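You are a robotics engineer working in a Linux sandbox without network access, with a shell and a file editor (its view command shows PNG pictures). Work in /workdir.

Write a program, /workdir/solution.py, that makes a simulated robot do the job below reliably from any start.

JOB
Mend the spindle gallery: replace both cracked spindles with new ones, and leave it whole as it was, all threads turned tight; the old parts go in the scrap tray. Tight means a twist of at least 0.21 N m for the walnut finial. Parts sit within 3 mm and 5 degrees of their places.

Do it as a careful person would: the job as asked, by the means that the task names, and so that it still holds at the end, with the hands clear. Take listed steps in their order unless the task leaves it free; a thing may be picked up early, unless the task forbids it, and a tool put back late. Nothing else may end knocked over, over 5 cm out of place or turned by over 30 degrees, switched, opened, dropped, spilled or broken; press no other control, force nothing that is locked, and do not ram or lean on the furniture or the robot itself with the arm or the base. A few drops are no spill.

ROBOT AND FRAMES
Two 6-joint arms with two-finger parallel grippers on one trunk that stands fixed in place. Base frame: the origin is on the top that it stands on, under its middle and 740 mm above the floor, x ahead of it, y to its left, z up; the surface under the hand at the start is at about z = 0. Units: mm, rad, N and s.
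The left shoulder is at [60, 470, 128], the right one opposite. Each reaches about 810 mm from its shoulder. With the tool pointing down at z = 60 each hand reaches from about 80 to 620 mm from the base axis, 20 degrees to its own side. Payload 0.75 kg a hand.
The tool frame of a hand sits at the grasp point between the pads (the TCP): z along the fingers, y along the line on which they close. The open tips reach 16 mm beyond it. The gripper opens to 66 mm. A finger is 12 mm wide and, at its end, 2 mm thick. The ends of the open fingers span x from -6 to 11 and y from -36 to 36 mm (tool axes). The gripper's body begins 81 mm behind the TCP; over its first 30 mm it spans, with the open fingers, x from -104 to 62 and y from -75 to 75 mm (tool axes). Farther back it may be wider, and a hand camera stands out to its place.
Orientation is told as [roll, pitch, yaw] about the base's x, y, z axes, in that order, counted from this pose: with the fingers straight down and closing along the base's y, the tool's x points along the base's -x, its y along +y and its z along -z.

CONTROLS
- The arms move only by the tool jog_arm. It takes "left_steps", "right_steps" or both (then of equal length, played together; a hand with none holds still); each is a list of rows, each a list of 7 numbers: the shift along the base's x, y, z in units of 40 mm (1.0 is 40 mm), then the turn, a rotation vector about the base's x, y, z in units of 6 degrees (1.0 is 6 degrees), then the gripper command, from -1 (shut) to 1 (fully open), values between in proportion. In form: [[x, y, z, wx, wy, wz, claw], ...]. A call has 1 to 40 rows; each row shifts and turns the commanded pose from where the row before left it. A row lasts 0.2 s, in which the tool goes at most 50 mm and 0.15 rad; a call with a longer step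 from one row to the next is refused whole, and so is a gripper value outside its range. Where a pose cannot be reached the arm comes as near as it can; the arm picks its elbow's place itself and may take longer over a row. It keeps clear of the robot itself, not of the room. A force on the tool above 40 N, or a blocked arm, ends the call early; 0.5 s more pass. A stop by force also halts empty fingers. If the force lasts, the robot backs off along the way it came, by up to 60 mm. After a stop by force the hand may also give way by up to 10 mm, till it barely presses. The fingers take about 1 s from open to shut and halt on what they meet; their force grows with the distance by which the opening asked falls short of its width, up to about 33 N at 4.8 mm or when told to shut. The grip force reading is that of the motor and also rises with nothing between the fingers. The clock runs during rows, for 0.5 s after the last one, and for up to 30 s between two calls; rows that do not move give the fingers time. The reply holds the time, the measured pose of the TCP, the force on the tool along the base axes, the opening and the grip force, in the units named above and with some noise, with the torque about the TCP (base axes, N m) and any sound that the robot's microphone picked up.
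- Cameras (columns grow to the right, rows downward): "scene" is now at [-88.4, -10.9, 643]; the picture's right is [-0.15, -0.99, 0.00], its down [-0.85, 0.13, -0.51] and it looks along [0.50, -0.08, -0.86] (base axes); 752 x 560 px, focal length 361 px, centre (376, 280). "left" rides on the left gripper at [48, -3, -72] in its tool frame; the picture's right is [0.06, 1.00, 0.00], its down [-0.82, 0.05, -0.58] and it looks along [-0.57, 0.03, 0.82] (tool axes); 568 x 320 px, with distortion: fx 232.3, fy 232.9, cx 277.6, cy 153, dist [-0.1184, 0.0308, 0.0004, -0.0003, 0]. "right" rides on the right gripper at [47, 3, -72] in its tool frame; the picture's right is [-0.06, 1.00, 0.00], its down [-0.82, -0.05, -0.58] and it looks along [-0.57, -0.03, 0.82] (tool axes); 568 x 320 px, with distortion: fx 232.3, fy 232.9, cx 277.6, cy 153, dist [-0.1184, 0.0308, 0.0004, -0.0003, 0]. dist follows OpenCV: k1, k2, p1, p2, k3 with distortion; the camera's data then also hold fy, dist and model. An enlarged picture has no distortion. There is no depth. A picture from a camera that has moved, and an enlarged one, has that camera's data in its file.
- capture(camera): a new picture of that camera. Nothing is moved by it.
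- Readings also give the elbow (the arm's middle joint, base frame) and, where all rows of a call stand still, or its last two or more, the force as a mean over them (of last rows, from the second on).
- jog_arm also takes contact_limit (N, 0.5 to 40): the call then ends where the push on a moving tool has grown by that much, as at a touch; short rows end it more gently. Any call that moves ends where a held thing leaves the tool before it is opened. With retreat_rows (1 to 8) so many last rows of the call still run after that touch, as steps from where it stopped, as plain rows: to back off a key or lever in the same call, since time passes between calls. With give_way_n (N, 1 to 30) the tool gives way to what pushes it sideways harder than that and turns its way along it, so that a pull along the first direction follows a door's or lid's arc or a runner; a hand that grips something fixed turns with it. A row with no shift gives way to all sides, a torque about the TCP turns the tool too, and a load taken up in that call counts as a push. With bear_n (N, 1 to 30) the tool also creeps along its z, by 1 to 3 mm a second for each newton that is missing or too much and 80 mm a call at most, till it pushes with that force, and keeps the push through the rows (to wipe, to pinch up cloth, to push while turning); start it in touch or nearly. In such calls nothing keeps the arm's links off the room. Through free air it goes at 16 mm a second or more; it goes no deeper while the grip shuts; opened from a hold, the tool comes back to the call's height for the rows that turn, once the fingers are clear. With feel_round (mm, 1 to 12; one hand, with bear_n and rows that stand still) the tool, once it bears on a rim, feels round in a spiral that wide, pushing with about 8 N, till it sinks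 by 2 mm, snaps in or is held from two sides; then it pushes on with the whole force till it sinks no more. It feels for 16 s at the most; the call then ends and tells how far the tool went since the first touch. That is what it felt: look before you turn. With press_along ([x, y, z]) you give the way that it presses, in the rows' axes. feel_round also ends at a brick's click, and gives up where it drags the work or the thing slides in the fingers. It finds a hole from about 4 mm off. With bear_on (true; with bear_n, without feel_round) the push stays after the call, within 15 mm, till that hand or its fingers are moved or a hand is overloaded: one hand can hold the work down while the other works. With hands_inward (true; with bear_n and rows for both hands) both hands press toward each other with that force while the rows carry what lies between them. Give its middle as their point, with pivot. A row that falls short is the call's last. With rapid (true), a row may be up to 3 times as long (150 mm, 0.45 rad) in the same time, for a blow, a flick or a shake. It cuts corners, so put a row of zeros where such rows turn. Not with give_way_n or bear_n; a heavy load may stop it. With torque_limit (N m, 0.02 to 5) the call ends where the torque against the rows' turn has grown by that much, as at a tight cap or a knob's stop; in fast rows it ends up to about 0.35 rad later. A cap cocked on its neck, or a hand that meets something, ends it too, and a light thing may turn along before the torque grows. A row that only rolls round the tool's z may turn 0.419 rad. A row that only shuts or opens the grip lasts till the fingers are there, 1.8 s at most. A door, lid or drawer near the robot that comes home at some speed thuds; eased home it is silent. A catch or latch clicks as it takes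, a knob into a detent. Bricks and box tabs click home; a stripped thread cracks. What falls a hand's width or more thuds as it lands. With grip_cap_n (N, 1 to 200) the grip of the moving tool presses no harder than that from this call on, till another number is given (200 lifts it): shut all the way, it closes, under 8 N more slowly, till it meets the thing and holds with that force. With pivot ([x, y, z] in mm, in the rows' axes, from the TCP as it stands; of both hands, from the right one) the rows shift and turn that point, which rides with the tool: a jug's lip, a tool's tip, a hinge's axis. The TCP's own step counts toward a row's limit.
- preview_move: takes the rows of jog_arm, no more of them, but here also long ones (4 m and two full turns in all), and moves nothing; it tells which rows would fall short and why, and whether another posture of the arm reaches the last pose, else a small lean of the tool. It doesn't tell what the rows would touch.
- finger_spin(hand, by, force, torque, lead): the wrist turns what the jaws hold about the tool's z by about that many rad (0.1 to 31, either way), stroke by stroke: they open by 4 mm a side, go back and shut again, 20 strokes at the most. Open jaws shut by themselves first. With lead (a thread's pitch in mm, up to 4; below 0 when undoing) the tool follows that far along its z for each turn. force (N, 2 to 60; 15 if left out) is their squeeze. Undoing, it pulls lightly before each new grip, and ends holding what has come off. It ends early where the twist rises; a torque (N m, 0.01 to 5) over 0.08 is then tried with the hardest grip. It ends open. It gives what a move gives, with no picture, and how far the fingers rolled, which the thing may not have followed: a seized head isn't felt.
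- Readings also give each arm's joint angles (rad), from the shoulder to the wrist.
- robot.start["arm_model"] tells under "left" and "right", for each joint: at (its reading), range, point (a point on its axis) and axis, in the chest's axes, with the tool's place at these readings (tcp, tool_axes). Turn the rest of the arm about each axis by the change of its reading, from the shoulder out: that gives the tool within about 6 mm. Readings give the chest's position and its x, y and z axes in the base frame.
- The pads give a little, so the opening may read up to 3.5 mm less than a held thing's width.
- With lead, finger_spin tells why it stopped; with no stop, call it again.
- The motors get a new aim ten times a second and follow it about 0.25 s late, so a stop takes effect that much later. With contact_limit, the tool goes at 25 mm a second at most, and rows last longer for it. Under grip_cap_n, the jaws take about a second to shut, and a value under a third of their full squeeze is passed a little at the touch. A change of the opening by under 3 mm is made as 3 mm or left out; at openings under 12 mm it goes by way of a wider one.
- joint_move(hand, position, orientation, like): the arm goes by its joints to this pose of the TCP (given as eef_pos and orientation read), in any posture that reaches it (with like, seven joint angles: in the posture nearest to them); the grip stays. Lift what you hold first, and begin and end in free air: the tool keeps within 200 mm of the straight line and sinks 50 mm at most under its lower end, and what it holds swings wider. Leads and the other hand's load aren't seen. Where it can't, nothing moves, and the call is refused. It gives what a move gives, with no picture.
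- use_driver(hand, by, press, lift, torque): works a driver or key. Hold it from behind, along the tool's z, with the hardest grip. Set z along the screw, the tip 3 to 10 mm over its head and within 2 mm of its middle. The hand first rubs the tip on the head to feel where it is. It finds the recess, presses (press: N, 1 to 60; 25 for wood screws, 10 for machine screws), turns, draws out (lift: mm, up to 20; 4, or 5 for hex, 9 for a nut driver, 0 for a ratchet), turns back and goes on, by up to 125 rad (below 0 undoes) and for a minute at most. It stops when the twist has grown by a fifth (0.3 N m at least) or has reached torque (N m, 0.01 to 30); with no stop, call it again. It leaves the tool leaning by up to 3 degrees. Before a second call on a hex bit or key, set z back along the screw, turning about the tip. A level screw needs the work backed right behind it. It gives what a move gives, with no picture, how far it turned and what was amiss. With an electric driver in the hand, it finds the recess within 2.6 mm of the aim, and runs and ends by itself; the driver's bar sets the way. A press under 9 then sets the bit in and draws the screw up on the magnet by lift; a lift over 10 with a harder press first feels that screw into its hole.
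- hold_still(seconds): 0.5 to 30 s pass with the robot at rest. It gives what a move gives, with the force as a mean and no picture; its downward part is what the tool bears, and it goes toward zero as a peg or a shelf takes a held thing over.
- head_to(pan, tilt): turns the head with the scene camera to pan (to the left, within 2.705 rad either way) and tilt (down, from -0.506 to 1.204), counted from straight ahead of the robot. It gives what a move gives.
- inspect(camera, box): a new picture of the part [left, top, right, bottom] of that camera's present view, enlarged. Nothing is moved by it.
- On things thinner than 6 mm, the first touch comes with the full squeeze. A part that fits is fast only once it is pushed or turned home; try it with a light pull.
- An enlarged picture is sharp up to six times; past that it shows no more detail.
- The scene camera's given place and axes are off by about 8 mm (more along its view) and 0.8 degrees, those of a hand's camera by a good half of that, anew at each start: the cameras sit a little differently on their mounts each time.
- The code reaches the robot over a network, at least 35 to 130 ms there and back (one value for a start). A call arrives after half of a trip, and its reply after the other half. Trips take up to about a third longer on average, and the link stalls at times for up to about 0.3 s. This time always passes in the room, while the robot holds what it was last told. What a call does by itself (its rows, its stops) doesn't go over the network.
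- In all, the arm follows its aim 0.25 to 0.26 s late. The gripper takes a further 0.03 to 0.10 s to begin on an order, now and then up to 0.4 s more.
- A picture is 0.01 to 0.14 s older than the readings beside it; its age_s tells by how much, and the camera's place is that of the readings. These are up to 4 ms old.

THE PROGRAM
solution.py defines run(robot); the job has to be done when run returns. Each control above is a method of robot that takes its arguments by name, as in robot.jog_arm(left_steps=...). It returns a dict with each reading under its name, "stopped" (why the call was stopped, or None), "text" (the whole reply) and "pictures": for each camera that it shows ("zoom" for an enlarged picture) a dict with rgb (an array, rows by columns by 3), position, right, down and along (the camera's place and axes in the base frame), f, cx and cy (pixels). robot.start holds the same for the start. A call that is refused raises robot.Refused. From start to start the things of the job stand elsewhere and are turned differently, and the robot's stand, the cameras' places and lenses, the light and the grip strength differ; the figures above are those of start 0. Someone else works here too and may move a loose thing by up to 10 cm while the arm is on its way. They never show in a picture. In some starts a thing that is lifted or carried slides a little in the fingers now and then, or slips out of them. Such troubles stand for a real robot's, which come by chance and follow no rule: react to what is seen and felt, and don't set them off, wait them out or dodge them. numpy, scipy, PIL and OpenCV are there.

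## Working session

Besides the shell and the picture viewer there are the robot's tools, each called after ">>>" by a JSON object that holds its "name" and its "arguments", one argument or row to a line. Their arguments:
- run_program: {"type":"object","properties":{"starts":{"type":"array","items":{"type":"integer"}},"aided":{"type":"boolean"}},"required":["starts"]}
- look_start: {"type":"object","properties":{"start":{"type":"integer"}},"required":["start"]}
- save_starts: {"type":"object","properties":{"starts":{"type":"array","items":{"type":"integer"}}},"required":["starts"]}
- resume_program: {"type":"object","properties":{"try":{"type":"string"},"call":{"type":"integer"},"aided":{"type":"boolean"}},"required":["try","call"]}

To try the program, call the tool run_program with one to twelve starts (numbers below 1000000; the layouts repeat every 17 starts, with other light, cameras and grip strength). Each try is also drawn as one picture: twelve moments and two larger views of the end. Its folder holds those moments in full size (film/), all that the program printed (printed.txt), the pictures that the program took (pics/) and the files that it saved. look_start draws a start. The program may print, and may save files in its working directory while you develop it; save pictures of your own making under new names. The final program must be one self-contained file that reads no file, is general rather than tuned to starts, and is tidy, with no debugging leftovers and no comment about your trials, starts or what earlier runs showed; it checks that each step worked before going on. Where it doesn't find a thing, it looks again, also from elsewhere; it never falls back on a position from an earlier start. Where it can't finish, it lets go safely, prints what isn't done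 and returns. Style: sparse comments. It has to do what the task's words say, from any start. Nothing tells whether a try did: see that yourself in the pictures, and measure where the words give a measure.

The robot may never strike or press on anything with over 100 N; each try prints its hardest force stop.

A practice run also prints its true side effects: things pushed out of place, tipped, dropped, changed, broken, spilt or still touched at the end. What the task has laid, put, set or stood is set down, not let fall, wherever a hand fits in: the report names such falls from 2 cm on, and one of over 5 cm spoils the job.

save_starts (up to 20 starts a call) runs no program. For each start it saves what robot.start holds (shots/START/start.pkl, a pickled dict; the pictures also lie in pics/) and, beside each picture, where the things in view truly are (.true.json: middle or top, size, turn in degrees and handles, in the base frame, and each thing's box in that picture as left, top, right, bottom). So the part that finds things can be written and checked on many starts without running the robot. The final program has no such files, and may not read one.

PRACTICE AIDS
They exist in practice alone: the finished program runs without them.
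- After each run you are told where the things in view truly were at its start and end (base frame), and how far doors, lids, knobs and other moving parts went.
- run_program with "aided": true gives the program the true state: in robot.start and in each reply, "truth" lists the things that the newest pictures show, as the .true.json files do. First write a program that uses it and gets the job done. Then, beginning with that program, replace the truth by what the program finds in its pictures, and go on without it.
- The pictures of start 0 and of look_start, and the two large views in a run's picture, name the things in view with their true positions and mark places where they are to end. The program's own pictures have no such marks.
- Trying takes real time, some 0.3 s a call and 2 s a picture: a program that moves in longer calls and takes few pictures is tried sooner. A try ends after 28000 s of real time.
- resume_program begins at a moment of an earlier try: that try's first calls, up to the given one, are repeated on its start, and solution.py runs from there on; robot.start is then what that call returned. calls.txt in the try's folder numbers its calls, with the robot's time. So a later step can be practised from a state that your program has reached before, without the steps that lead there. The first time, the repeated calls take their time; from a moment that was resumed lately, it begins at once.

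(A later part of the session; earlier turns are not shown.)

```bash
cd /workdir && sed -n 300,432p src/f_job.py; cat dev/sheet.py
```

```text
        rail, user, reserved = self.rail, self.stud_arm, []
        if rail.parent is self.base and not self.swapped():
            reserved = [Node(rail.name, self.spot_for(user, rail, inv(grasp_at(UP * RAIL_GRIP, 0.0)), user), RAIL)]
        self.put_aside(arm, self.finial, user, reserved)

    def lower_in(self, arm, part, seat, over, top, watch, depth=5.0, then=None):
        """Lower a held part past the height at which it meets its seat. over(h) holds it h above the seat."""
        lead = np.zeros(3)

        def offset():
            return part.at - apply(self.base.world, seat)

        def inside():
            self.belief.loosen(part, in_fingers(part, 0.5, 0.7, 0.2))
            watch()
            print("   lower", part.name, top, attempt, before, offset(), "tilt %.1f" % (tilt_of(part.world) / DEG))  #D
            return offset()[2] < top - max(1.8, np.hypot(*offset()[:2]))

        for attempt in range(8):
            for _ in range(3):
                arm.home(shifted(over(top + 2.5), lead), 0.45)
                watch()
                if np.hypot(*(offset() - lead)[:2]) < 0.6 and abs(offset()[2] - top - 2.5) < 1.5:
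                    break
            before = offset()  #D
            arm.move(shifted(over(top - depth), lead), step=1.2, learn=False)
            entered, miss = inside(), offset() * [1, 1, 0]
            if then and (entered or np.linalg.norm(miss) < 1.8):
                entered = then(attempt)
            if entered:
                return
            lead = lead - 0.6 * miss if np.linalg.norm(miss - lead) > 1 else 1.3 * heading(2.4 * attempt)
            lead = lead / max(1, np.linalg.norm(lead) / 2.5)
            arm.move(shifted(arm.hand.T, UP * 4), step=2.0, learn=False)
        self.misfits += 1
        raise Trouble(f"the {part.name} does not go in")

    def start_thread(self, arm):
        part = self.finial

        def over(height):
            p = apply(self.base.world, UP * (RAIL_TOP + height))
            q = arm.solve(upright_at(part.T, p, arm.azimuth(p)))
            if q is None:
                raise OutOfReach("the stud is out of reach")
            return upright_at(part.T, p, arm.azimuth(p) + ROLL_LIMIT + arm.spin * q[5])

        def first_turn(attempt):
            """Tells whether the thread has caught: plain to see, or else shown by a pull."""
            arm.press(min(4.0 + 2 * attempt, 9))
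            arm.roll(ROLL_LIMIT - arm.twist, 0.2, torque_limit=0.2)
            self.belief.loosen(part, in_fingers(part, 0.5, 0.7, 0.2))
            seen = self.look(arm, self.base)
            x, y, z = part.at - apply(self.base.world, UP * RAIL_TOP)
            say("   turned", seen, attempt, np.array([x, y, z]), "%.2f" % arm.twist)  #D
            seen = seen and not FORCE_PULL  #D
            if seen and z < THREAD_LENGTH - 0.2 and np.hypot(x, y) < 2.5:
                self.leave_on_stud(arm)
            elif self.comes_off(arm):
                arm.roll(-ROLL_LIMIT - arm.twist, 0.2)
            return part.parent is self.base

        self.park(self.other(arm))
        self.travel(arm, self.above(arm, over(10) @ pose([-30, 0, 0]), 40))
        self.belief.loosen(part, in_fingers(part, 1.5, 2))
        if not self.look(arm, self.base):
            self.find(arm, self.base, more=[self.view(around=self.gallery_box())])
        if not self.well_held(part):
            return
        arm.move(self.above(arm, over(10), 15), over(16))
        self.lower_in(arm, part, UP * RAIL_TOP, over, STUD_TOP - RAIL_TOP, lambda: self.find(arm, self.base), 5, first_turn)
        truth(self.robot, "base", "finial")  #D

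    def screw_down(self):
        arm = self.stud_arm
        for _ in range(14):
            self.regrip(arm, -ROLL_LIMIT)
            stopped = self.stroke(arm, ROLL_LIMIT - arm.twist, 0.25 if self.finial_height() > 2 else 0.1, 0.13)
            if stopped and self.finial_height() < 1.5 and self.tighten(arm):
                self.tight = True
                return self.lift(arm, 45)
        raise Trouble("the finial does not come tight")

    def tighten(self, arm):
        """Turn on in small steps till the wrist feels the wanted twist, and open the fingers under that load."""
        self.regrip(arm, 0.0, PAD_MIDDLE)
        arm.press(5)
        for _ in range(40):
            arm.roll(0.04, 0.04)
            print("   twist %.2f" % arm.twist, arm.torque, arm.width)  #D
            if arm.torque[2] > TIGHT:
                arm.grip(60)
                arm.press(0)
                return True
        return False

    # ------------------------------------------------------------ the handrail

    def rail_ends(self, arm):
        """The two ways round to hold the handrail; first the one that spares the wrist at the gallery."""
        return sorted((0, np.pi), key=lambda a: abs(wrap(yaw_of(self.base.T) + a - arm.azimuth(self.base.at))))

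    def take_rail(self):
        arm, rail = self.stud_arm, self.rail
        G, = self.choose(arm, [(grasp_at(UP * RAIL_GRIP, a),) for a in self.rail_ends(arm)], lambda G: rail.world @ G, 55,
                         self.group(rail.chain()[-1]))
        self.take(arm, rail, G, 32)

    def seat_rail(self, arm):
        rail = self.rail

        def over(height, aside=0.0):
            return self.base.world @ pose([0, aside, RAIL_SEAT + height], yaw=end) @ inv(rail.T)

        def watch():
            self.belief.loosen(self.base, flat(0.5, 0.2))
            self.find(arm, self.base, more=[self.view(around=self.gallery_box())])

        end = np.pi * (abs(wrap(tool_yaw(self.base.world @ inv(rail.T)) - arm.azimuth(self.base.at))) > 2.7)
        self.park(self.other(arm))
        self.travel(arm, self.above(arm, over(30, 60 * np.sign(apply(inv(self.base.world), arm.shoulder)[1])), 20))
        self.belief.loosen(rail, in_fingers(rail, 2, 1.5, 0.3))
        self.find(arm, self.base)
        if not self.well_held(rail):
            return
        arm.move(self.above(arm, over(30), 12), over(33))
        for top in (STUD_TOP - RAIL_SEAT, TENON):
            self.lower_in(arm, rail, UP * RAIL_SEAT, over, top, watch, 6)
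        self.push_home(arm, rail, pose(UP * RAIL_SEAT, yaw=end), over, watch)
        truth(self.robot, "base", "handrail")  #D

    def push_home(self, arm, part, seat, over, watch):
        """Bring a part that has entered its seat all the way down, see that it is, and let go."""
import sys,glob
from PIL import Image, ImageDraw
d=sys.argv[1]; names=sys.argv[2:]
cols=4; w,h=480,270
W=Image.new('RGB',(cols*w,((len(names)+cols-1)//cols)*h))
for i,n in enumerate(names):
    f=sorted(glob.glob('/workdir/runs/%s/pics/%03d_*.png'%(d,int(n))))[-1]
    im=Image.open(f).convert('RGB'); im.thumbnail((w,h))
    ImageDraw.Draw(im).text((4,4),n,fill=(255,255,0))
    W.paste(im,((i%cols)*w,(i//cols)*h))
W.save('/tmp/a.png')
```

```bash
cd /workdir && cat src/a_geom.py; cat src/d_find.py
```

```text
"""Mend the spindle gallery: swap both cracked spindles, refit the handrail, tighten the finial."""
import contextlib
import copy
import functools
import itertools

import cv2
import numpy as np
from scipy.spatial.distance import cdist
from scipy.spatial.transform import Rotation

DEG = np.pi / 180
UP = np.array([0.0, 0.0, 1.0])
RANDOM = np.random.default_rng(0)


class Trouble(Exception):
    """A step could not be done."""


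class OutOfReach(Trouble):
    """A hand has no pose from which to do a step."""


# ---------------------------------------------------------------- poses

def turn(v):
    return cv2.Rodrigues(np.asarray(v, float))[0]


def rotvec(R):
    return Rotation.from_matrix(R).as_rotvec()


def pose(p=(0, 0, 0), R=None, yaw=0.0):
    T = np.eye(4)
    T[:3, :3] = turn(UP * yaw) if R is None else R
    T[:3, 3] = p
    return T


def inv(T):
    return pose(-T[:3, :3].T @ T[:3, 3], T[:3, :3].T)


def apply(T, p):
    return np.asarray(p, float) @ T[:3, :3].T + T[:3, 3]


def shifted(T, d):
    return pose(T[:3, 3] + d, T[:3, :3])


def about(p, v):
    """The motion that turns by the rotation vector v about the point p."""
    return pose(p, turn(v)) @ pose(-np.asarray(p, float))


def yaw_of(T):
    return np.arctan2(T[1, 0], T[0, 0])


def tilt_of(T):
    return np.arccos(np.clip(T[2, 2], -1, 1))


def lean_of(T):
    """How far a tool's z is from pointing straight down."""
    return np.pi - tilt_of(T)


def wrap(a, period=2 * np.pi):
    return (a + period / 2) % period - period / 2


def unit(v):
    return v / (np.linalg.norm(v, axis=-1, keepdims=True) + 1e-12)


def heading(a):
    return np.array([np.cos(a), np.sin(a), 0.0])


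def ramp(x, low, high):
    return np.clip((x - low) / (high - low), 0, 1)


def grid(*axes):
    return np.stack(np.meshgrid(*axes, indexing="ij"), -1).reshape(-1, len(axes))


def turns(first=0.0, step=15):
    """All yaws, the nearest to the first one first."""
    return [first + a * DEG for a in sorted(range(-180, 180, step), key=abs)]


def tool_yaw(T):
    return np.arctan2(-T[0, 1], T[1, 1])


def tool_pose(p, yaw, lean=0.0):
    """Fingers down; a positive lean swings the tips away from the camera's side."""
    return pose(p, turn(UP * yaw) @ turn([0, -lean, 0]) @ np.diag([-1.0, 1, -1]))


# ---------------------------------------------------------------- shapes

class Box:
    def __init__(self, centre, size, foot_edges=True):
        self.c, self.h, self.foot_edges = np.array(centre, float), np.array(size, float) / 2, foot_edges

    def edges(self, eye, step):
        """Points, tangents and outward directions of the edges that face the eye."""
        out = []
        e = eye - self.c
        for k, i, j in ((0, 1, 2), (1, 0, 2), (2, 0, 1)):
            n = max(2, int(2 * self.h[k] / step))
            for si in (-1, 1):
                for sj in (-1, 1):
                    front = si * e[i] > self.h[i], sj * e[j] > self.h[j]
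                    if not any(front) or (j == 2 and sj < 0 and not self.foot_edges):
                        continue
                    P, D, N = np.zeros((3, n, 3))
                    P[:, k] = ((np.arange(n) + 0.5) / n * 2 - 1) * (self.h[k] - 1)
                    P[:, i], P[:, j], D[:, k] = si * self.h[i], sj * self.h[j], 1
                    if not all(front):
                        N[:, i], N[:, j] = si, sj
                    out.append((P + self.c, D, N))
        return out

    def hides(self, P, eye):
        d = eye - P
        d = np.where(np.abs(d) < 1e-9, 1e-9, d)
        a, b = (self.c - self.h + 0.1 - P) / d, (self.c + self.h - 0.1 - P) / d
        return np.maximum(np.minimum(a, b).max(1), 0) < np.minimum(np.maximum(a, b).min(1), 1)

    def distance(self, P):
        d = np.abs(P - self.c) - self.h
        return np.linalg.norm(np.maximum(d, 0), axis=-1) + np.minimum(d.max(-1), 0)

    def points(self):
        return self.c + self.h * grid(np.linspace(-1, 1, 21), (-1, 1), (-1, 1))


class Turned:
    """A solid of revolution about z; the profile is (radius, height), rising."""

    def __init__(self, profile, at=(0, 0, 0)):
        self.rz, self.c = np.array(profile, float), np.array(at, float)

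    def edges(self, eye, step):
        e = eye - self.c
        rho, phi = np.hypot(e[0], e[1]), np.arctan2(e[1], e[0])
        rz = np.vstack([[0, self.rz[0, 1]], self.rz, [0, self.rz[-1, 1]]])
        seg = np.diff(rz, axis=0)
        nrm = unit(np.c_[seg[:, 1], -seg[:, 0]])
        out = []
        for k in range(1, len(seg)):
            r, z = rz[k]
            a, b = nrm[k - 1], nrm[k]
            th = np.linspace(0, 2 * np.pi, max(12, int(2 * np.pi * r / step * 1.5)), endpoint=False)
            fa, fb = (m[0] * (rho * np.cos(th - phi) - r) + m[1] * (e[2] - z) > 0 for m in (a, b))
            convex = a[0] * b[1] - a[1] * b[0] > 0
            rim = (fa != fb) & convex
            keep = rim | (fa & fb & convex & (a @ b < 0.5))
            c, s, m = np.cos(th[keep]), np.sin(th[keep]), unit(a + b)
            out.append((np.c_[r * c, r * s, z + 0 * c] + self.c, np.c_[-s, c, 0 * c],
                        np.c_[m[0] * c, m[0] * s, m[1] + 0 * c] * rim[keep, None]))
            if k < len(seg) - 1 and b[0] * rho > 1e-6:
                cos = (b[0] * r - b[1] * (e[2] - z)) / (b[0] * rho)
                n = int(np.hypot(*seg[k]) / step * 1.5 + 0.5)
                if abs(cos) < 1 and n:
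                    q = rz[k] + np.outer((np.arange(n) + 0.5) / n, seg[k])
                    for t in (phi + np.arccos(cos), phi - np.arccos(cos)):
                        M = np.array([heading(t), UP])
                        out.append((q @ M + self.c, np.tile(unit(seg[k]) @ M, (n, 1)), np.tile(b @ M, (n, 1))))
        return out

    def hides(self, P, eye):
        p, d = P - self.c, eye - P
        (z0, z1), big = self.rz[[0, -1], 1], self.rz[:, 0].max()
        a, b = (d[:, :2] ** 2).sum(1) + 1e-9, (p[:, :2] * d[:, :2]).sum(1)
        disc = b * b - a * ((p[:, :2] ** 2).sum(1) - big ** 2)
        root = np.sqrt(np.maximum(disc, 0))
        dz = np.where(np.abs(d[:, 2]) < 1e-9, 1e-9, d[:, 2])
        ta, tb = (z0 + 0.1 - p[:, 2]) / dz, (z1 - 0.1 - p[:, 2]) / dz
        lo = np.maximum.reduce([(-b - root) / a, np.minimum(ta, tb), 0 * a])
        hi = np.minimum.reduce([(-b + root) / a, np.maximum(ta, tb), 0 * a + 1])
        hit = (disc > 0) & (lo < hi)
        t = lo[hit, None] + (hi - lo)[hit, None] * np.linspace(0, 1, 40)
        q = p[hit, None] + t[..., None] * d[hit, None]
        hit[hit] = (np.hypot(q[..., 0], q[..., 1]) < np.interp(q[..., 2], self.rz[:, 1], self.rz[:, 0]) - 0.2).any(1)
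        return hit

    def distance(self, P):
        p = P - self.c
        z = np.clip(p[..., 2:] + [-25, -12, -5, 0, 5, 12, 25], self.rz[0, 1], self.rz[-1, 1])
        out = np.hypot(p[..., :1], p[..., 1:2]) - np.interp(z, self.rz[:, 1], self.rz[:, 0])
        return np.hypot(np.maximum(out, 0), p[..., 2:] - z).min(-1)

    def points(self):
        return self.c + [r * heading(a) + z * UP for r, z in self.rz for a in np.arange(8) * np.pi / 4]


class Mark:
    """Edges without a body."""

    def hides(self, P, eye):
        return np.zeros(len(P), bool)

    def distance(self, P):
        return np.full(P.shape[:-1], np.inf)


class Bulk(Box):
    """A body to keep clear of, without edges."""

    hides = Mark.hides

    def edges(self, eye, step):
        return []


class Hole(Mark):
    """The mouth of a hole in a face that looks up (1) or down (-1)."""

    def __init__(self, radius, at, facing=1):
        self.r, self.c, self.facing = radius, np.array(at, float), facing

    def edges(self, eye, step):
        if (eye[2] - self.c[2]) * self.facing <= 0:
            return []
        th = np.linspace(0, 2 * np.pi, max(12, int(9 * self.r / step)), endpoint=False)
        c, s = np.cos(th), np.sin(th)
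        return [(np.c_[c, s, 0 * c] * self.r + self.c, np.c_[-s, c, 0 * c], np.zeros((len(c), 3)))]


class Wire(Mark):
    """A line of corners that is always in sight."""

    def __init__(self, corners):
        self.corners = np.array(corners, float)
        self.c = self.corners.mean(0)

    def edges(self, eye, step):
        out = []
        for a, b in zip(self.corners, self.corners[1:]):
            n = max(1, int(2 * np.linalg.norm(b - a) / step))
            out.append((a + np.outer((np.arange(n) + 0.5) / n, b - a), np.tile(unit(b - a), (n, 1)), np.zeros((n, 3))))
        return out


# ---------------------------------------------------------------- the bench

class Bench:
    """What stands where, kept up to date by the cameras; and the arms' ways between those things."""

    def __init__(self, robot):
        self.robot, self.belief = robot, Belief()
        self.arms = self.left, self.right = [Arm(robot, side, self.belief) for side in ("left", "right")]
        self.head = Node("head")
        self.eye = Node("scene camera", parent=self.head)
        self.belief.loosen(self.eye, spread(9, 0.9, 0.9))
        self.stand = Node("stand", shapes=STAND)
        self.base = Node("gallery", shapes=BASE)
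        self.rail = Node("handrail", pose(UP * RAIL_SEAT), RAIL, self.base)
        self.finial = Node("finial", pose(UP * RAIL_TOP), FINIAL, self.base, "walnut")
        self.spindles = {x: Node("spindle", pose((x, 0, BASE_TOP - TENON)), SPINDLE, self.base) for x in SLOTS}
        self.holder, self.tray = Node("holder", shapes=HOLDER), Node("scrap tray", shapes=TRAY, colour="red")
        self.leaflet = Node("leaflet", shapes=LEAFLET, colour="pale")
        self.parts = [self.rail, self.finial, *self.spindles.values()]
        self.placed, self.strays = [self.stand], []
        self.chosen, self.shunned = [], []
        self.badly_held, self.misfits = None, 0

    def group(self, thing):
        """The thing with all that rides on it."""
        return [thing] + [p for p in self.parts if thing in p.chain()[1:]]

    def things(self):
        known = self.placed + [arm.hand for arm in self.arms]
        return self.placed + [p for p in self.parts if p.chain()[-1] in known and p not in self.placed]

    def forget(self, thing):
        self.placed, self.strays = ([t for t in things if t is not thing] for things in (self.placed, self.strays))

    def other(self, arm):
        return self.left if arm is self.right else self.right

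    def held(self, arm):
        return [p for p in self.parts if p.parent is arm.hand]

    # ------------------------------------------------------------ seeing

    def view(self, arm=None, around=None):
        """A picture from this hand's camera, or else the scene camera; enlarged around some points."""
        name, camera = (arm.side, arm.camera) if arm else ("scene", self.eye)
        if around is not None:
            whole = arm.whole if arm else self.whole
            uv = whole.project(around)
            low, high = np.clip(uv.min(0), 0, whole.size), np.clip(uv.max(0), 0, whole.size)
            half = whole.size / 2 * np.clip(((high - low) / whole.size).max(), 1 / 6, 1)
            centre = np.clip((low + high) / 2, half, whole.size - half)
            box = [int(v) for v in np.r_[centre - half, centre + half].round()]
            pic = self.robot.inspect(camera=name, box=box)["pictures"]["zoom"]
        else:
            pic = self.robot.capture(camera=name)["pictures"][name]
        view = View(pic, camera)
        if around is None and not arm:
            self.head.T, self.whole = camera_pose(pic), view
        for other in self.arms:
            if other is not arm:
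                held = np.vstack([np.zeros((0, 3))] + [apply(part.world, surface(part)) for part in self.held(other)])
                for body in other.parts():
                    view.cover(body, held)
        for side in (1, -1) if arm else ():
            near, far = (view.project(apply(arm.hand.T, finger_corners(arm.width, side, n))) for n in (38, 60))
            out = unit(view.project(apply(arm.hand.T, [0, 60 * side, -10])) - view.project(apply(arm.hand.T, [0, 0, -10])))
            down = unit(far[4] - near[3])
            view.blind |= view.region(np.vstack([near[0] + 3000 * out + 600 * down, near[:4], far[4], far[4] + 3000 * down]))
        return view

    def fit(self, views, things, least=0.6, tries=1):
        """Fit the things to the views; undo it, and give None, unless that share of their edges is found.

        A search over many pixels can end on the wrong edges, so the best of several tries is kept.
        """
        start = self.belief.save()
        best, state, most = None, start, 20
        for _ in range(tries):
            self.belief.restore(start)
            fit = Fit(self.belief, views, things, [t for t in self.things() if t is not self.stand])
            count, share = fit.support()
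            if count >= most and share >= least:
                best, state, most = fit, self.belief.save(), count
            if fit.width < 8 or share > 0.85:
                break
        self.belief.restore(state)
        return best

    def find_fingers(self, arm, pic):
        """Measure where the hand's camera sits, from the fingertips in its picture."""
        arm.whole = View(pic, arm.camera)
        tips = Node("fingers", None, [Wire(finger_corners(arm.width, side)) for side in (1, -1)], arm.hand)
        return self.fit([arm.whole], [tips], 0.8)

    def best_fit(self, thing, views, poses, cov, least=0.6):
        """Try a loose thing in each of these poses, and keep the one that the views bear out best, if any."""
        start, old = self.belief.save(), thing.T
        best, best_score = None, 0.0
        for T in poses:
            for _ in range(2):  # again from the place found, so that a poor guess does not bend the camera's pose
                thing.T = T
                self.belief.reset(thing, hinged(cov, -T[:3, :3] @ middle(thing)) if thing in self.parts else cov)
                fit = self.fit(views, self.group(thing), least)
                if not fit:
                    break
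                found, uv, T = self.belief.save(), views[0].project(thing.at), thing.T
                self.belief.restore(start)
                T = pose(views[0].on_plane(uv, T[2, 3])[0], T[:3, :3])
            if fit:
                count, share = fit.support()
                whole = sum(len(Outline(view, self.group(thing)).P) for view in views)
                print("     guess", thing.name, thing.at, "%d %.2f %d" % (count, share, whole))  #D
                if count > 0.4 * whole and 2 * count - count / share > best_score:
                    best, best_score = found, 2 * count - count / share
                if count > 0.85 * whole and thing not in self.parts:
                    break
        self.belief.restore(start)
        thing.T = old
        if best:
            self.belief.restore(best)
        return best is not None

    # ------------------------------------------------------------ moving

    def clearance(self, arm, q, width=None, ignore=(), other_arm=None):
        """Least distance of the arm, and of what it holds, from the bench and the things."""
        held = [top for part in self.held(arm) for top in self.group(part)]
        T = arm.forward(q + arm.error) @ inv(arm.hand.T)
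        *parts, upper = [apply(T @ p.world, surface(p)) for p in held if p not in ignore] + arm.parts(q, width)
        P = np.vstack(parts + [upper])
        gap = P[:, 2].min() + (10 if ignore else 0)
        if other_arm is not None:
            gap = min(gap, cdist(P, other_arm).min() - 10)
        for thing in self.things():
            if thing not in held and thing not in ignore:
                close = np.linalg.norm(P - thing.at, axis=1) < radius(thing) + min(gap, 60)
                near = P[:-len(upper)] if thing is self.stand else P[close]
                gap = min(gap, thing.distance(near).min(initial=np.inf))
        return min(gap, 60.0)

    def choose(self, arm, options, tool, width, ignore, rise=25.0, enough=10.0):
        """The first option whose tool pose is well within reach, has room and has not failed; else the next best."""
        best, best_score = None, 0.0
        for option in options:
            T = tool(*option)
            q = arm.solve(T)
            spare = 0.0 if q is None or abs(q[5]) > 2.8 else min(arm.spare(T), arm.spare(shifted(T, UP * rise)))
            room = self.clearance(arm, q, width, ignore) if spare > max(4, 24 * best_score) else 0.0
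            failed = any(np.linalg.norm(T[:3, 3] - S[:3, 3]) < 12 and np.trace(T[:3, :3].T @ S[:3, :3]) > 2.85
                         for S in self.shunned)
            score = min(room / enough, spare / 24, 1.0) * (0.5 if failed else 1.0)
            if room > 1 and score > best_score:
                best, best_score = option, score
            if best_score == 1:
                break
        if best is None:
            raise OutOfReach(f"the {arm.side} hand has no room or no reach there")
        self.chosen.append(tool(*best))
        return best

    def above(self, arm, T, height):
        """T raised by this height, leaning as much as the reach needs."""
        out = heading(arm.azimuth(T[:3, 3]))
        foot = ([(T @ part.T)[:3, 3] for part in self.held(arm)] + [T[:3, 3]])[0]
        for lean in np.arange(0, 40, 3) * DEG:
            for axis in (np.cross(out, UP), out, -out):
                high = shifted(about(foot, axis * lean) @ T, UP * height)
                if arm.spare(high) > 8:
                    return high
        raise OutOfReach(f"the {arm.side} hand cannot get above {T[:3, 3].round()}")

    def lift(self, arm, height):
        steps = [shifted(arm.hand.T, UP * min(height, 28))]
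        if height > 28:
            try:
                steps.append(self.above(arm, arm.hand.T, height))
            except OutOfReach:
                steps.append(shifted(arm.hand.T, UP * height))
        arm.move(*steps, step=3.0 if height < 50 else 6.0, learn=False)

    def route_gap(self, arm, route):
        """By how much a route through these joint readings keeps the wanted distance, or fails to."""
        path = np.vstack([np.linspace(a, b, int((np.abs(b - a) / [0.03, 0.03, 0.04, 0.08, 0.08, 0.12]).max()) + 2)
                          for a, b in zip(route, route[1:])])
        far = [np.abs(path - q) @ [400, 400, 300, 100, 150, 50] for q in (route[0], route[-1])]
        other = np.vstack(self.other(arm).parts())
        ends = [self.clearance(arm, q, other_arm=other) for q in (route[0], route[-1])]
        wanted = np.minimum(30, np.minimum(*(e - 2 + 0.15 * d for e, d in zip(ends, far))))
        worst = np.inf
        for i in RANDOM.permutation(len(path)):
            worst = min(worst, self.clearance(arm, path[i], other_arm=other) - wanted[i])
            if worst < -15:
                break
        return worst

    def travel(self, arm, T):
        """Take the hand to a pose in free air, over whatever is in the way."""
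        goal = arm.solve(T)
        if goal is None:
            raise OutOfReach(f"the {arm.side} hand cannot reach {T[:3, 3].round()}")
        best, best_gap = None, -np.inf
        for n in range(60):
            route = [arm.q, goal]
            if n:
                rise = 0.12 * n if n < 4 else RANDOM.uniform(0.05, 0.6)
                vias = [q + [0, -rise, 0.45 * rise, 0, 0, 0] + (n >= 4) * RANDOM.normal(0, 0.12, 6) for q in route]
                for via, end in zip(vias, route):
                    backward = max(0.0, min(-BACKWARD_LIMIT, end[1]) - via[1])
                    via[[1, 2, 5]] = via[1] + backward, via[2] - backward, end[5]
                if min(arm.margin(q) for q in vias) < min(0, arm.margin(arm.q)):
                    continue
                route = [arm.q, *vias, goal]
            gap = self.route_gap(arm, route)
            if gap > best_gap:
                best, best_gap = route, gap
            if gap >= 0:
                break
        if best_gap < -15:
            raise OutOfReach(f"the {arm.side} hand has no free way to {T[:3, 3].round()}")
        stopped = arm.swing(*best[1:])
        if stopped:
            raise (OutOfReach if "reach" in stopped else Trouble)(f"the {arm.side} arm was stopped on its way: {stopped}")
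        arm.anchor()

    def park(self, *arms):
        for arm in arms:
            side = np.sign(arm.shoulder[1])
            T = tool_pose([320, 430 * side, 320], -0.2 * side)
            if np.linalg.norm(arm.hand.at - T[:3, 3]) > 30:
                self.travel(arm, T)
```

```bash
cd /workdir && grep -n "class Node" -A 175 src/b_vision.py | head -260; cat src/d2_seek.py
```

```text
5:class Node:
6-    """A frame that may ride on another one and may carry shapes."""
7-
8-    def __init__(self, name, T=None, shapes=(), parent=None, colour="oak"):
9-        self.name, self.shapes, self.parent, self.colour = name, list(shapes), parent, colour
10-        self.T = np.eye(4) if T is None else T
11-
12-    @property
13-    def world(self):
14-        return self.T if self.parent is None else self.parent.world @ self.T
15-
16-    @property
17-    def at(self):
18-        return self.world[:3, 3].copy()
19-
20-    def chain(self):
21-        return [self] + (self.parent.chain() if self.parent else [])
22-
23-    def attach(self, parent, world=None):
24-        world = self.world if world is None else world
25-        self.parent, self.T = parent, world if parent is None else inv(parent.world) @ world
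26-
27-    def basis(self):
28-        """The small motion, in base axes, that each of the node's six parameters makes."""
29-        return np.eye(6) if self.parent is None else np.kron(np.eye(2), self.parent.world[:3, :3])
30-
31-    def nudge(self, d):
32-        self.T = pose(self.T[:3, 3] + d[:3], turn(d[3:]) @ self.T[:3, :3])
33-
34-    def distance(self, P):
35-        local = apply(inv(self.world), P)
36-        return np.min([shape.distance(local) for shape in self.shapes], axis=0)
37-
38-
39-def spread(shift, tilt=0.0, yaw=0.0, height=None):
40-    """Covariance of a node's pose: mm and degrees."""
41-    s = np.array([shift, shift, shift if height is None else height, tilt * DEG, tilt * DEG, yaw * DEG])
42-    return np.diag(s ** 2)
43-
44-
45-def flat(shift, yaw=0.0):
46-    return spread(shift, 0, yaw, 0)
47-
48-
49-def hinged(cov, offset):
50-    """This covariance for a node whose origin lies that far from the point it turns about."""
51-    lever = np.eye(6)
52-    lever[:3, 3:] = np.cross(np.eye(3), offset).T
53-    return lever @ cov @ lever.T
54-
55-
56-def in_fingers(part, shift, tilt, twist=0.0):
57-    """Covariance of a held part that may shift, and turn about the grasp point."""
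58-    return hinged(np.diag(np.r_[shift, 0.5, shift, np.array([0.3 + 0.2 * tilt, tilt, twist]) * DEG] ** 2), part.T[:3, 3])
59-
60-
61-class Belief:
62-    """The joint covariance of all nodes whose pose is uncertain."""
63-
64-    def __init__(self):
65-        self.nodes, self.cov = [], np.zeros((0, 0))
66-
67-    def block(self, node):
68-        i = 6 * self.nodes.index(node)
69-        return slice(i, i + 6)
70-
71-    def loosen(self, node, cov):
72-        if node not in self.nodes:
73-            self.nodes, self.cov = self.nodes + [node], np.pad(self.cov, (0, 6))
74-        self.cov[self.block(node), self.block(node)] += cov
75-
76-    def fix(self, node):
77-        if node in self.nodes:
78-            self.cov = np.delete(np.delete(self.cov, self.block(node), 0), self.block(node), 1)
79-            self.nodes = [n for n in self.nodes if n is not node]
80-
81-    def reset(self, node, cov):
82-        self.fix(node)
83-        self.loosen(node, cov)
84-
85-    def save(self):
86-        return self.nodes, self.cov.copy(), [dict(vars(n)) for n in self.nodes]
87-
88-    def restore(self, saved):
89-        self.nodes, self.cov = saved[0], saved[1].copy()
90-        for node, state in zip(self.nodes, saved[2]):
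91-            vars(node).update(state)
92-            node.nudge(np.zeros(6))
93-
94-
95-def camera_pose(pic):
96-    axes = np.array([pic["right"], pic["down"], pic["along"]]).T
97-    return pose(pic["position"], Rotation.from_matrix(axes).as_matrix())
98-
99-
100-class View:
101-    """A picture, with the node of the camera that took it."""
102-
103-    def __init__(self, pic, camera):
104-        self.camera, self.rgb = camera, np.asarray(pic["rgb"])
105-        self.f = np.array([pic["f"], pic.get("fy", pic["f"])])
106-        self.c = np.array([pic["cx"], pic["cy"]]) - 0.5
107-        self.dist = np.array(pic.get("dist", np.zeros(5)), float)
108-        self.size = np.array(self.rgb.shape[1::-1])
109-        self.smooth = cv2.GaussianBlur(self.rgb.astype(np.float32), (0, 0), 0.7)
110-        r, g, b = cv2.split(self.smooth)
111-        self.grey = (r + g + b) / 3
112-        self.planes = np.dstack([self.grey, 1.2 * (r - b), 1.5 * (r - g)])
113-        self.blind = np.zeros(self.grey.shape, bool)
114-        self._relief = {}
115-
116-    def pixel(self, Q):
117-        """Pixels of points given in the camera's axes."""
118-        xy = Q[..., :2] / np.maximum(Q[..., 2:], 1.0)
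119-        if self.dist.any():
120-            k1, k2, p1, p2, k3 = self.dist
121-            x, y = xy[..., 0], xy[..., 1]
122-            r2 = np.minimum(x * x + y * y, 4.0)
123-            k = 1 + r2 * (k1 + r2 * (k2 + r2 * k3))
124-            xy = np.stack([x * k + 2 * p1 * x * y + p2 * (r2 + 2 * x * x),
125-                           y * k + p1 * (r2 + 2 * y * y) + 2 * p2 * x * y], -1)
126-        return xy * self.f + self.c
127-
128-    def project(self, P):
129-        return self.pixel(apply(inv(self.camera.world), P))
130-
131-    def on_plane(self, uv, z):
132-        K = np.array([[self.f[0], 0, self.c[0]], [0, self.f[1], self.c[1]], [0, 0, 1]])
133-        xy = cv2.undistortPoints(np.array(uv, float).reshape(-1, 1, 2), K, self.dist)[:, 0]
134-        C = self.camera.world
135-        d = np.c_[xy, np.ones(len(xy))] @ C[:3, :3].T
136-        return C[:3, 3] + d * ((z - C[2, 3]) / d[:, 2:])
137-
138-    def sees(self, uv, margin=2):
139-        ok = ((uv >= margin) & (uv <= self.size - 1 - margin)).all(-1)
140-        u, v = np.moveaxis(np.clip(uv, 0, self.size - 1).round().astype(int), -1, 0)
141-        return ok & ~self.blind[v, u]
142-
143-    def region(self, polygon, margin=3):
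144-        mask = np.zeros(self.blind.shape, np.uint8)
145-        if len(polygon):
146-            cv2.fillPoly(mask, [np.clip(polygon, -2e4, 2e4).round().astype(np.int32)], 1)
147-        return cv2.dilate(mask, np.ones((2 * margin + 1,) * 2, np.uint8)) > 0
148-
149-    def hull(self, Q, margin=3):
150-        """The region that holds these points, given in the camera's axes."""
151-        uv = self.pixel(Q[Q[:, 2] > 30]).astype(np.float32)
152-        return self.region(cv2.convexHull(uv)[:, 0] if len(uv) > 2 else [], margin)
153-
154-    def cover(self, body, held):
155-        """Mark what a part of the robot hides; not so the held points that lie in front of it."""
156-        Q, H = (apply(inv(self.camera.world), P) for P in (body, held))
157-        self.blind |= self.hull(Q) & ~self.hull(H[H[:, 2] < Q[:, 2].min()], 8)
158-
159-    def without(self, things):
160-        """The same view, blind to the edges of these things."""
161-        outline, mask = Outline(self, things, spacing=2.0), np.zeros(self.blind.shape, np.uint8)
162-        for u, v in self.project(outline.placed(outline.P)).round().astype(int):
163-            cv2.circle(mask, (int(u), int(v)), 2, 1, -1)
164-        view = copy.copy(self)
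165-        view.blind, view._relief = self.blind | (mask > 0), {}
166-        return view
167-
168-    @staticmethod
169-    def read(img, uv):
170-        line = uv.reshape(-1, 2).astype(np.float32)
171-        maps = np.pad(line, ((0, -len(line) % 512 or 512), (0, 0))).reshape(-1, 512, 2)
172-        out = cv2.remap(img, maps, None, cv2.INTER_LINEAR, borderMode=cv2.BORDER_REPLICATE)
173-        return out.reshape(-1, *img.shape[2:])[:len(line)].reshape(uv.shape[:-1] + img.shape[2:])
174-
175-    def tint(self, name):
176-        """How well each pixel has a colour, 0 to 1, judged against the grey bench top."""
177-        uv = self.project(grid(np.arange(80, 480, 10.0), np.arange(-380, 380, 10.0), [0.0]))
178-        top = self.read(self.smooth, uv[self.sees(uv)]) + 4
179-        top = top[(np.ptp(top, axis=1) < 0.3 * top.max(1, initial=0)) & (top.min(1, initial=255) > 50)]
180-        r, g, b = cv2.split(np.log((self.smooth + 4) / (np.median(top, 0) if len(top) > 20 else 130)).astype(np.float32))


# ---------------------------------------------------------------- finding

LYING = pose(R=turn([0, np.pi / 2, 0]))
QUARTERS = np.array([(200, 250, 0), (200, -250, 0), (420, 150, 0), (420, -150, 0)], float)


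class Finder(Bench):
    """Measuring things where they should be, and searching for them where they are not."""

    def __init__(self, robot):
        super().__init__(robot)
        self.first = self.plain = self.news = None
        self.bare = 0

    def overview(self):
        """A picture of the whole bench, with what has changed since the first one and what has been seen bare."""
        self.plain = self.view()
        self.first = self.first or self.plain
        self.news = self.plain.changed(self.first)
        self.bare = np.maximum(self.bare, 255 * self.plain.tint("grey")).astype(np.uint8)

    def look(self, arm, thing, zoom=None, more=()):
        """Measure a thing, and what the hand holds, with the hand's camera."""
        views = [self.view(arm)] + ([] if zoom is None else [self.view(arm, zoom)]) + list(more)
        return self.measure(arm, thing, views)

    def measure(self, arm, thing, views):
        """Fit a thing and what the hand holds with more and more slack; keep the fit that finds most of both."""
        root, held = thing.chain()[-1], self.held(arm)
        things = [t for t in self.group(root) if t.shapes and t not in held] + held
        wanted = [[thing] if thing is self.tray else self.group(thing)] + [[part] for part in held if part is not thing]
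        start, best, most = self.belief.save(), None, 0
        for slack in (0, 4, 9):
            if root in self.placed:
                self.belief.loosen(root, flat(0.3 + slack, 0.1 + slack / 2))
            if slack:
                self.belief.loosen(arm.hand, np.eye(6) * 0.006 ** 2)
                for part in things:
                    if part in held:
                        self.belief.loosen(part, in_fingers(part, slack, 1.2 * slack, 0.5))
                    elif part.parent is self.tray:
                        self.belief.loosen(part, flat(slack, slack / 2))
            fit = self.fit(views, things, 0.5, tries=2 if best else 5)
            fit and print("   agree", slack, *["%s %d/%.2f" % (t.name[:4], *fit.support(t)) for t in [thing] + held])  #D
            if fit and all(fit.agrees(*group) for group in wanted):
                found = np.prod([fit.support(*group)[0] + 5 for group in wanted])
                if found > 1.1 * most:
                    best, most = self.belief.save(), found
                    self.last = None if QUIET[0] else (slack, fit)  #D
                if all(fit.agrees(*group, least=0.75) for group in wanted):
                    break
            self.belief.restore(start)
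        self.belief.restore(best or start)
        return best is not None

    def find(self, arm, thing, zoom=None, more=()):
        if not self.look(arm, thing, zoom, more):
            raise Trouble(f"the {thing.name} is not where it was")

    def check_hold(self, arm, part, shift, tilt):
        """Measure how a part sits in the fingers, from the hand and from the side."""
        self.belief.loosen(part, in_fingers(part, shift, tilt, 0.5))
        self.find(arm, part, more=[self.view(around=self.surroundings(part))])

    def surroundings(self, part):
        return (apply(part.world, surface(part))[:, None] + grid((-25, 25), (-25, 25), [0.0])).reshape(-1, 3)

    def hover(self, P, height, swing=0.0, arms=None):
        """Bring a hand's camera to where it sees most of these points from that high. Gives the arm."""
        target = P.mean(0)
        things = [t for t in self.things() if t.distance(target[None])[0] > 0 and t is not self.stand]

        def tool(arm, yaw, lean):
            T = tool_pose([0, 0, 0], yaw, lean)
            C = T @ arm.lens
            return shifted(T, target - C[:3, 3] + C[:3, 2] * height / C[2, 2])

        def unseen(option):
            C = tool(*option) @ option[0].lens
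            uv = option[0].whole.pixel(apply(inv(C), P))
            return round(4 * (hidden(P, C[:3, 3], things) | ~option[0].whole.sees(uv, 25)).mean())

        def elbow_in_front(option):
            q = option[0].solve(tool(*option))
            return q is not None and q[1] > -BACKWARD_LIMIT

        for arm in arms or sorted(self.arms, key=lambda a: np.linalg.norm(a.shoulder - target) + 100 * len(self.held(a))):
            options = [(arm, yaw, lean * DEG) for yaw in turns(arm.azimuth(target) + swing, 30) for lean in (-15, 0, 15)]
            with contextlib.suppress(OutOfReach):
                option = self.choose(arm, filter(elbow_in_front, sorted(options, key=unseen)), tool, OPEN_WIDTH, (), 0, 30)
                self.park(self.other(arm))
                self.travel(arm, tool(*option))
                if not self.held(arm):
                    arm.grip(OPEN_WIDTH)
                return arm
        return None

    def views_of(self, P):
        """Pictures of some points: from the scene camera, then from a hand on ever new sides."""
        self.park(*self.arms)
        yield self.view(around=P)
        for swing in (0.0, 1.5, -1.5):
            if arm := self.hover(P, 320, swing):
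                yield self.view(arm)

    def may_be_new(self, P):
        """Whether the scene camera sees a change at these points since the work began, or cannot tell."""
        uv = self.plain.project(P)
        return (self.plain.read(self.news, uv) > 0.5) | ~self.plain.sees(uv) | hidden(P, self.eye.at, self.things()[1:])

    def guesses(self, thing, view, centres):
        """Poses in which a view may show a thing that stands on the bench, or a part that has fallen."""
        yaws = yaw_of(thing.T) + np.arange(-90, 90, 180 if thing is self.finial else 4) * DEG
        tint = view.tint(thing.colour)
        if thing is self.leaflet:
            centres, yaws = grid(np.arange(380, 760, 8.0), np.arange(-250, 250, 8.0), [0.0]), np.arange(-135, -45, 3) * DEG
        if thing not in self.parts:
            top = (300, 32, RAIL_TOP) if self.rail.parent is thing else (300, 44, BASE_TOP)
            patch = {self.base: rectangle(*top), self.holder: rectangle(184, 96, HOLDER_TOP),
                     self.tray: rectangle(130, 190, 30), self.leaflet: LEAFLET_FACE}[thing]
            return sweep(view, patch, tint, [(yaw, centres, centres[:, 2]) for yaw in yaws])
        rests = {"handrail": [((300, 32, 18), pose()), ((300, 18, 32), rolled(self.rail, np.pi / 2))],
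                 "spindle": [((96, 15, 9.5), LYING)], "finial": [((28, 28, 16.5), pose())]}[thing.name]
        heights, places = height_map([t for t in self.things() if t is not thing]), []
        centres = centres[view.sees(view.project(centres), -100)]
        for yaw in yaws:
            c, slope = resting(heights, centres, yaw, rests[0][0][0] * (thing is not self.finial))
            keep = c[:, 2] < 150
            keep[keep] = self.may_be_new(c[keep] + 12 * UP)
            places.append((yaw, c[keep], slope[keep]))
        poses = [T @ on_bench(thing, rest) for size, rest in rests for T in sweep(view, rectangle(*size), tint, places, 8)]
        return [way for T in poses[:4] for way in self.ways_up(thing, T)] if thing is self.finial else poses

    def ways_up(self, part, T):
        """The poses of a part that look much like this one."""
        if part is self.finial:
            ways = [pose()] + [pose(yaw=a) @ LYING for a in turns(0, 45)]
            return [shifted(way, apply(T, middle(part))) @ pose(-middle(part)) for way in ways]
        return [T @ rolled(part, k * np.pi / 2) for k in range(4 if part is self.rail else 1)]

    def slack(self, thing):
        """How far a thing may be from a guess at its pose. A fallen part may lie on another one, or lean on it."""
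        if thing not in self.parts:
            return flat(12, 4)
        return spread(8, 0, 15, 8) if thing is self.finial else spread(8, 6, 4, 8)

    def unexplained(self, view, thing):
        return view.without([t for t in self.things() if thing not in t.chain() and t is not self.stand])

    def examine(self, part):
        """Look at a stray part from close by, and settle which way up it lies. Tells whether it is there."""
        arm = self.hover(apply(part.world, surface(part)), 270 if part is self.rail else 190)
        views = [self.unexplained(self.view(a, self.surroundings(part)), part) for a in [arm] * bool(arm) + [None]]
        return self.best_fit(part, views, self.ways_up(part, part.T), self.slack(part) / 3)

    def still_there(self, thing, view):
        saved = self.belief.save()
        self.belief.loosen(thing, flat(4, 2))
        fit = self.fit([view], self.group(thing), 0.7 if thing is self.tray else 0.8)
        if fit and fit.agrees(thing):
            return True
        self.belief.restore(saved)
        return False

    def locate(self, thing):
        """Find a loose thing: where it was, else near there, else anywhere on the bench. Tells whether it did."""
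        last, known, small = thing.T, thing in self.placed, thing in self.parts
        centres = grid(np.arange(20, 640, 5.0), np.arange(-470, 470, 5.0), [0.0])
        centres = centres[np.min([np.linalg.norm(centres - arm.shoulder, axis=1) for arm in self.arms], axis=0) < 680]
        views = [] if small else [self.plain]
        if thing is not self.leaflet:
            square = grid((-170, 170), (-170, 170), [0.0])
            places = [thing.at * [1, 1, 0]] * (known or small) + list(QUARTERS)
            views = itertools.chain(views, *(self.views_of(p + square) for p in places))
        for view in views:
            thing.T = last
            if known and self.still_there(thing, view):
                return True
            if thing is self.tray:
                self.parts = [p for p in self.parts if p.parent is not thing]
            view = self.unexplained(view, thing)
            fallen = [shifted(last, -UP * h) for h in np.arange(0, last[2, 3] + 8, 15.0)] * (known or small)
            if self.best_fit(thing, [view], fallen + self.guesses(thing, view, centres), self.slack(thing)):
                self.forget(thing)
                self.placed = self.placed + [thing]
                say("   located", thing.name, last[:3, 3], thing.at, "%.0f %.0f" % (yaw_of(last) / DEG, yaw_of(thing.T) / DEG)) if known or small else None  #D
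                if not small or self.examine(thing):
                    self.strays = self.strays + [thing] * small
                    return True
                self.forget(thing)
                known = False
                centres = centres[np.linalg.norm((centres - apply(thing.T, middle(thing)))[:, :2], axis=1) > 25]
        thing.T = last
        return False
```

```bash
cd /workdir && ls runs/093_start6053 | grep -v "^fit\|^look" | tr '\n' ' '; cat dev/lib.py; ls shots | tr '\n' ' '; ls shots/2001 shots/2001/pics; head -c 700 shots/2001/pics/000_scene.true.json
```

```text
calls.txt ck_000_take_stock.pkl ck_005_survey.pkl ck_007_calibrate.pkl ck_014_unscrew.pkl ck_103_set_finial_aside.pkl ck_117_take_rail.pkl ck_127_put_aside.pkl ck_142_find_cracked.pkl ck_144_pull.pkl ck_157_pass_on.pkl ck_171_scrap.pkl ck_182_pull.pkl ck_198_pass_on.pkl ck_212_scrap.pkl ck_221_take_spare.pkl ck_234_insert.pkl ck_266_take_spare.pkl ck_276_insert.pkl ck_305_take_rail.pkl ck_316_seat_rail.pkl ck_357_pick_up.pkl ck_368_start_thread.pkl ck_380_screw_down.pkl ck_474_check_result.pkl film film.png log.txt pics printed.txt solution.py import sys,glob,json,pickle,time
import numpy as np
from PIL import Image
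np.set_printoptions(precision=2,suppress=True,linewidth=200)
def source():
    order=['a_geom','a2_parts','b_vision','c_arm','d_find','d2_seek','e_hand','f_job']
    import os
    return ''.join(open(f'/workdir/src/{n}.py').read() for n in order if os.path.exists(f'/workdir/src/{n}.py'))
open('/tmp/core.py','w').write(source()); sys.path.insert(0,'/tmp')
from core import *
def loadpic(f):
    p=json.load(open(f.replace('.png','.json'))); p['rgb']=np.array(Image.open(f).convert('RGB')); return p
def draw(view,things,blockers=(),scale=2,gain=1.0,spacing=4,hits=True):
    im=np.clip(255*(view.rgb/255.)**(1/gain),0,255).astype(np.uint8)
    im=cv2.resize(im,None,fx=scale,fy=scale,interpolation=cv2.INTER_CUBIC)
    o=Outline(view,things,blockers,spacing); uv=view.project(o.placed(o.P)); r,c=o.search(uv,1.0)
    for p,a,b in zip(uv,r,c):
        cv2.circle(im,tuple((((p+.5)*scale-.5)*16).round().astype(int)),int(10*max(1,scale/1.5)),(0,255,0) if abs(a)<1.2 and b>.25 else (0,120,255),-1,cv2.LINE_AA,4)
    return im
def sheet(ims,out,cols=2):
    h=max(i.shape[0] for i in ims);w=max(i.shape[1] for i in ims);rows=(len(ims)+cols-1)//cols
    W=np.zeros((h*rows,w*cols,3),np.uint8)
    for k,i in enumerate(ims): W[k//cols*h:k//cols*h+i.shape[0],k%cols*w:k%cols*w+i.shape[1]]=i
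    Image.fromarray(W).save(out)
0 1 10 11 12 13 14 15 16 2 2001 2002 2003 2004 2005 2006 2007 2008 2009 2010 2011 2012 2013 2014 2015 2016 2017 2018 2019 2020 2021 2022 2023 2024 2025 2026 2027 2028 2029 2030 2031 2032 2033 2034 2035 2036 2037 2038 2039 2040 3 4 5 6 7 8 9 shots/2001:
pics
start.pkl

shots/2001/pics:
000_left.json
000_left.png
000_left.true.json
000_right.json
000_right.png
000_right.true.json
000_scene.json
000_scene.png
000_scene.true.json
{"time_s": 0.0, "things": [{"name": "oak rail base", "centre": [352.0, 71.0, 77.0], "size": [300.0, 96.0, 154.0], "yaw": -135.0, "tilt": 0, "foot_top_z": [0.0, 154.0], "box": [350, 212, 444, 314]}, {"name": "oak spindle", "centre": [441.0, 160.0, 78.0], "size": [19.0, 19.0, 116.0], "yaw": -135.0, "tilt": 0, "foot_top_z": [20.0, 136.0], "box": [362, 198, 370, 223]}, {"name": "oak spindle", "centre": [186.0, 379.0, 70.0], "size": [19.0, 19.0, 116.0], "yaw": -123.0, "tilt": 0, "foot_top_z": [12.0, 128.0], "box": [218, 265, 240, 298]}, {"name": "oak spindle", "centre": [381.0, 101.0, 78.0], "size": [19.0, 19.0, 116.0], "yaw": -135.0, "tilt": 0, "foot_top_z": [20.0, 136.0], "box": [381, 222, 390,
```

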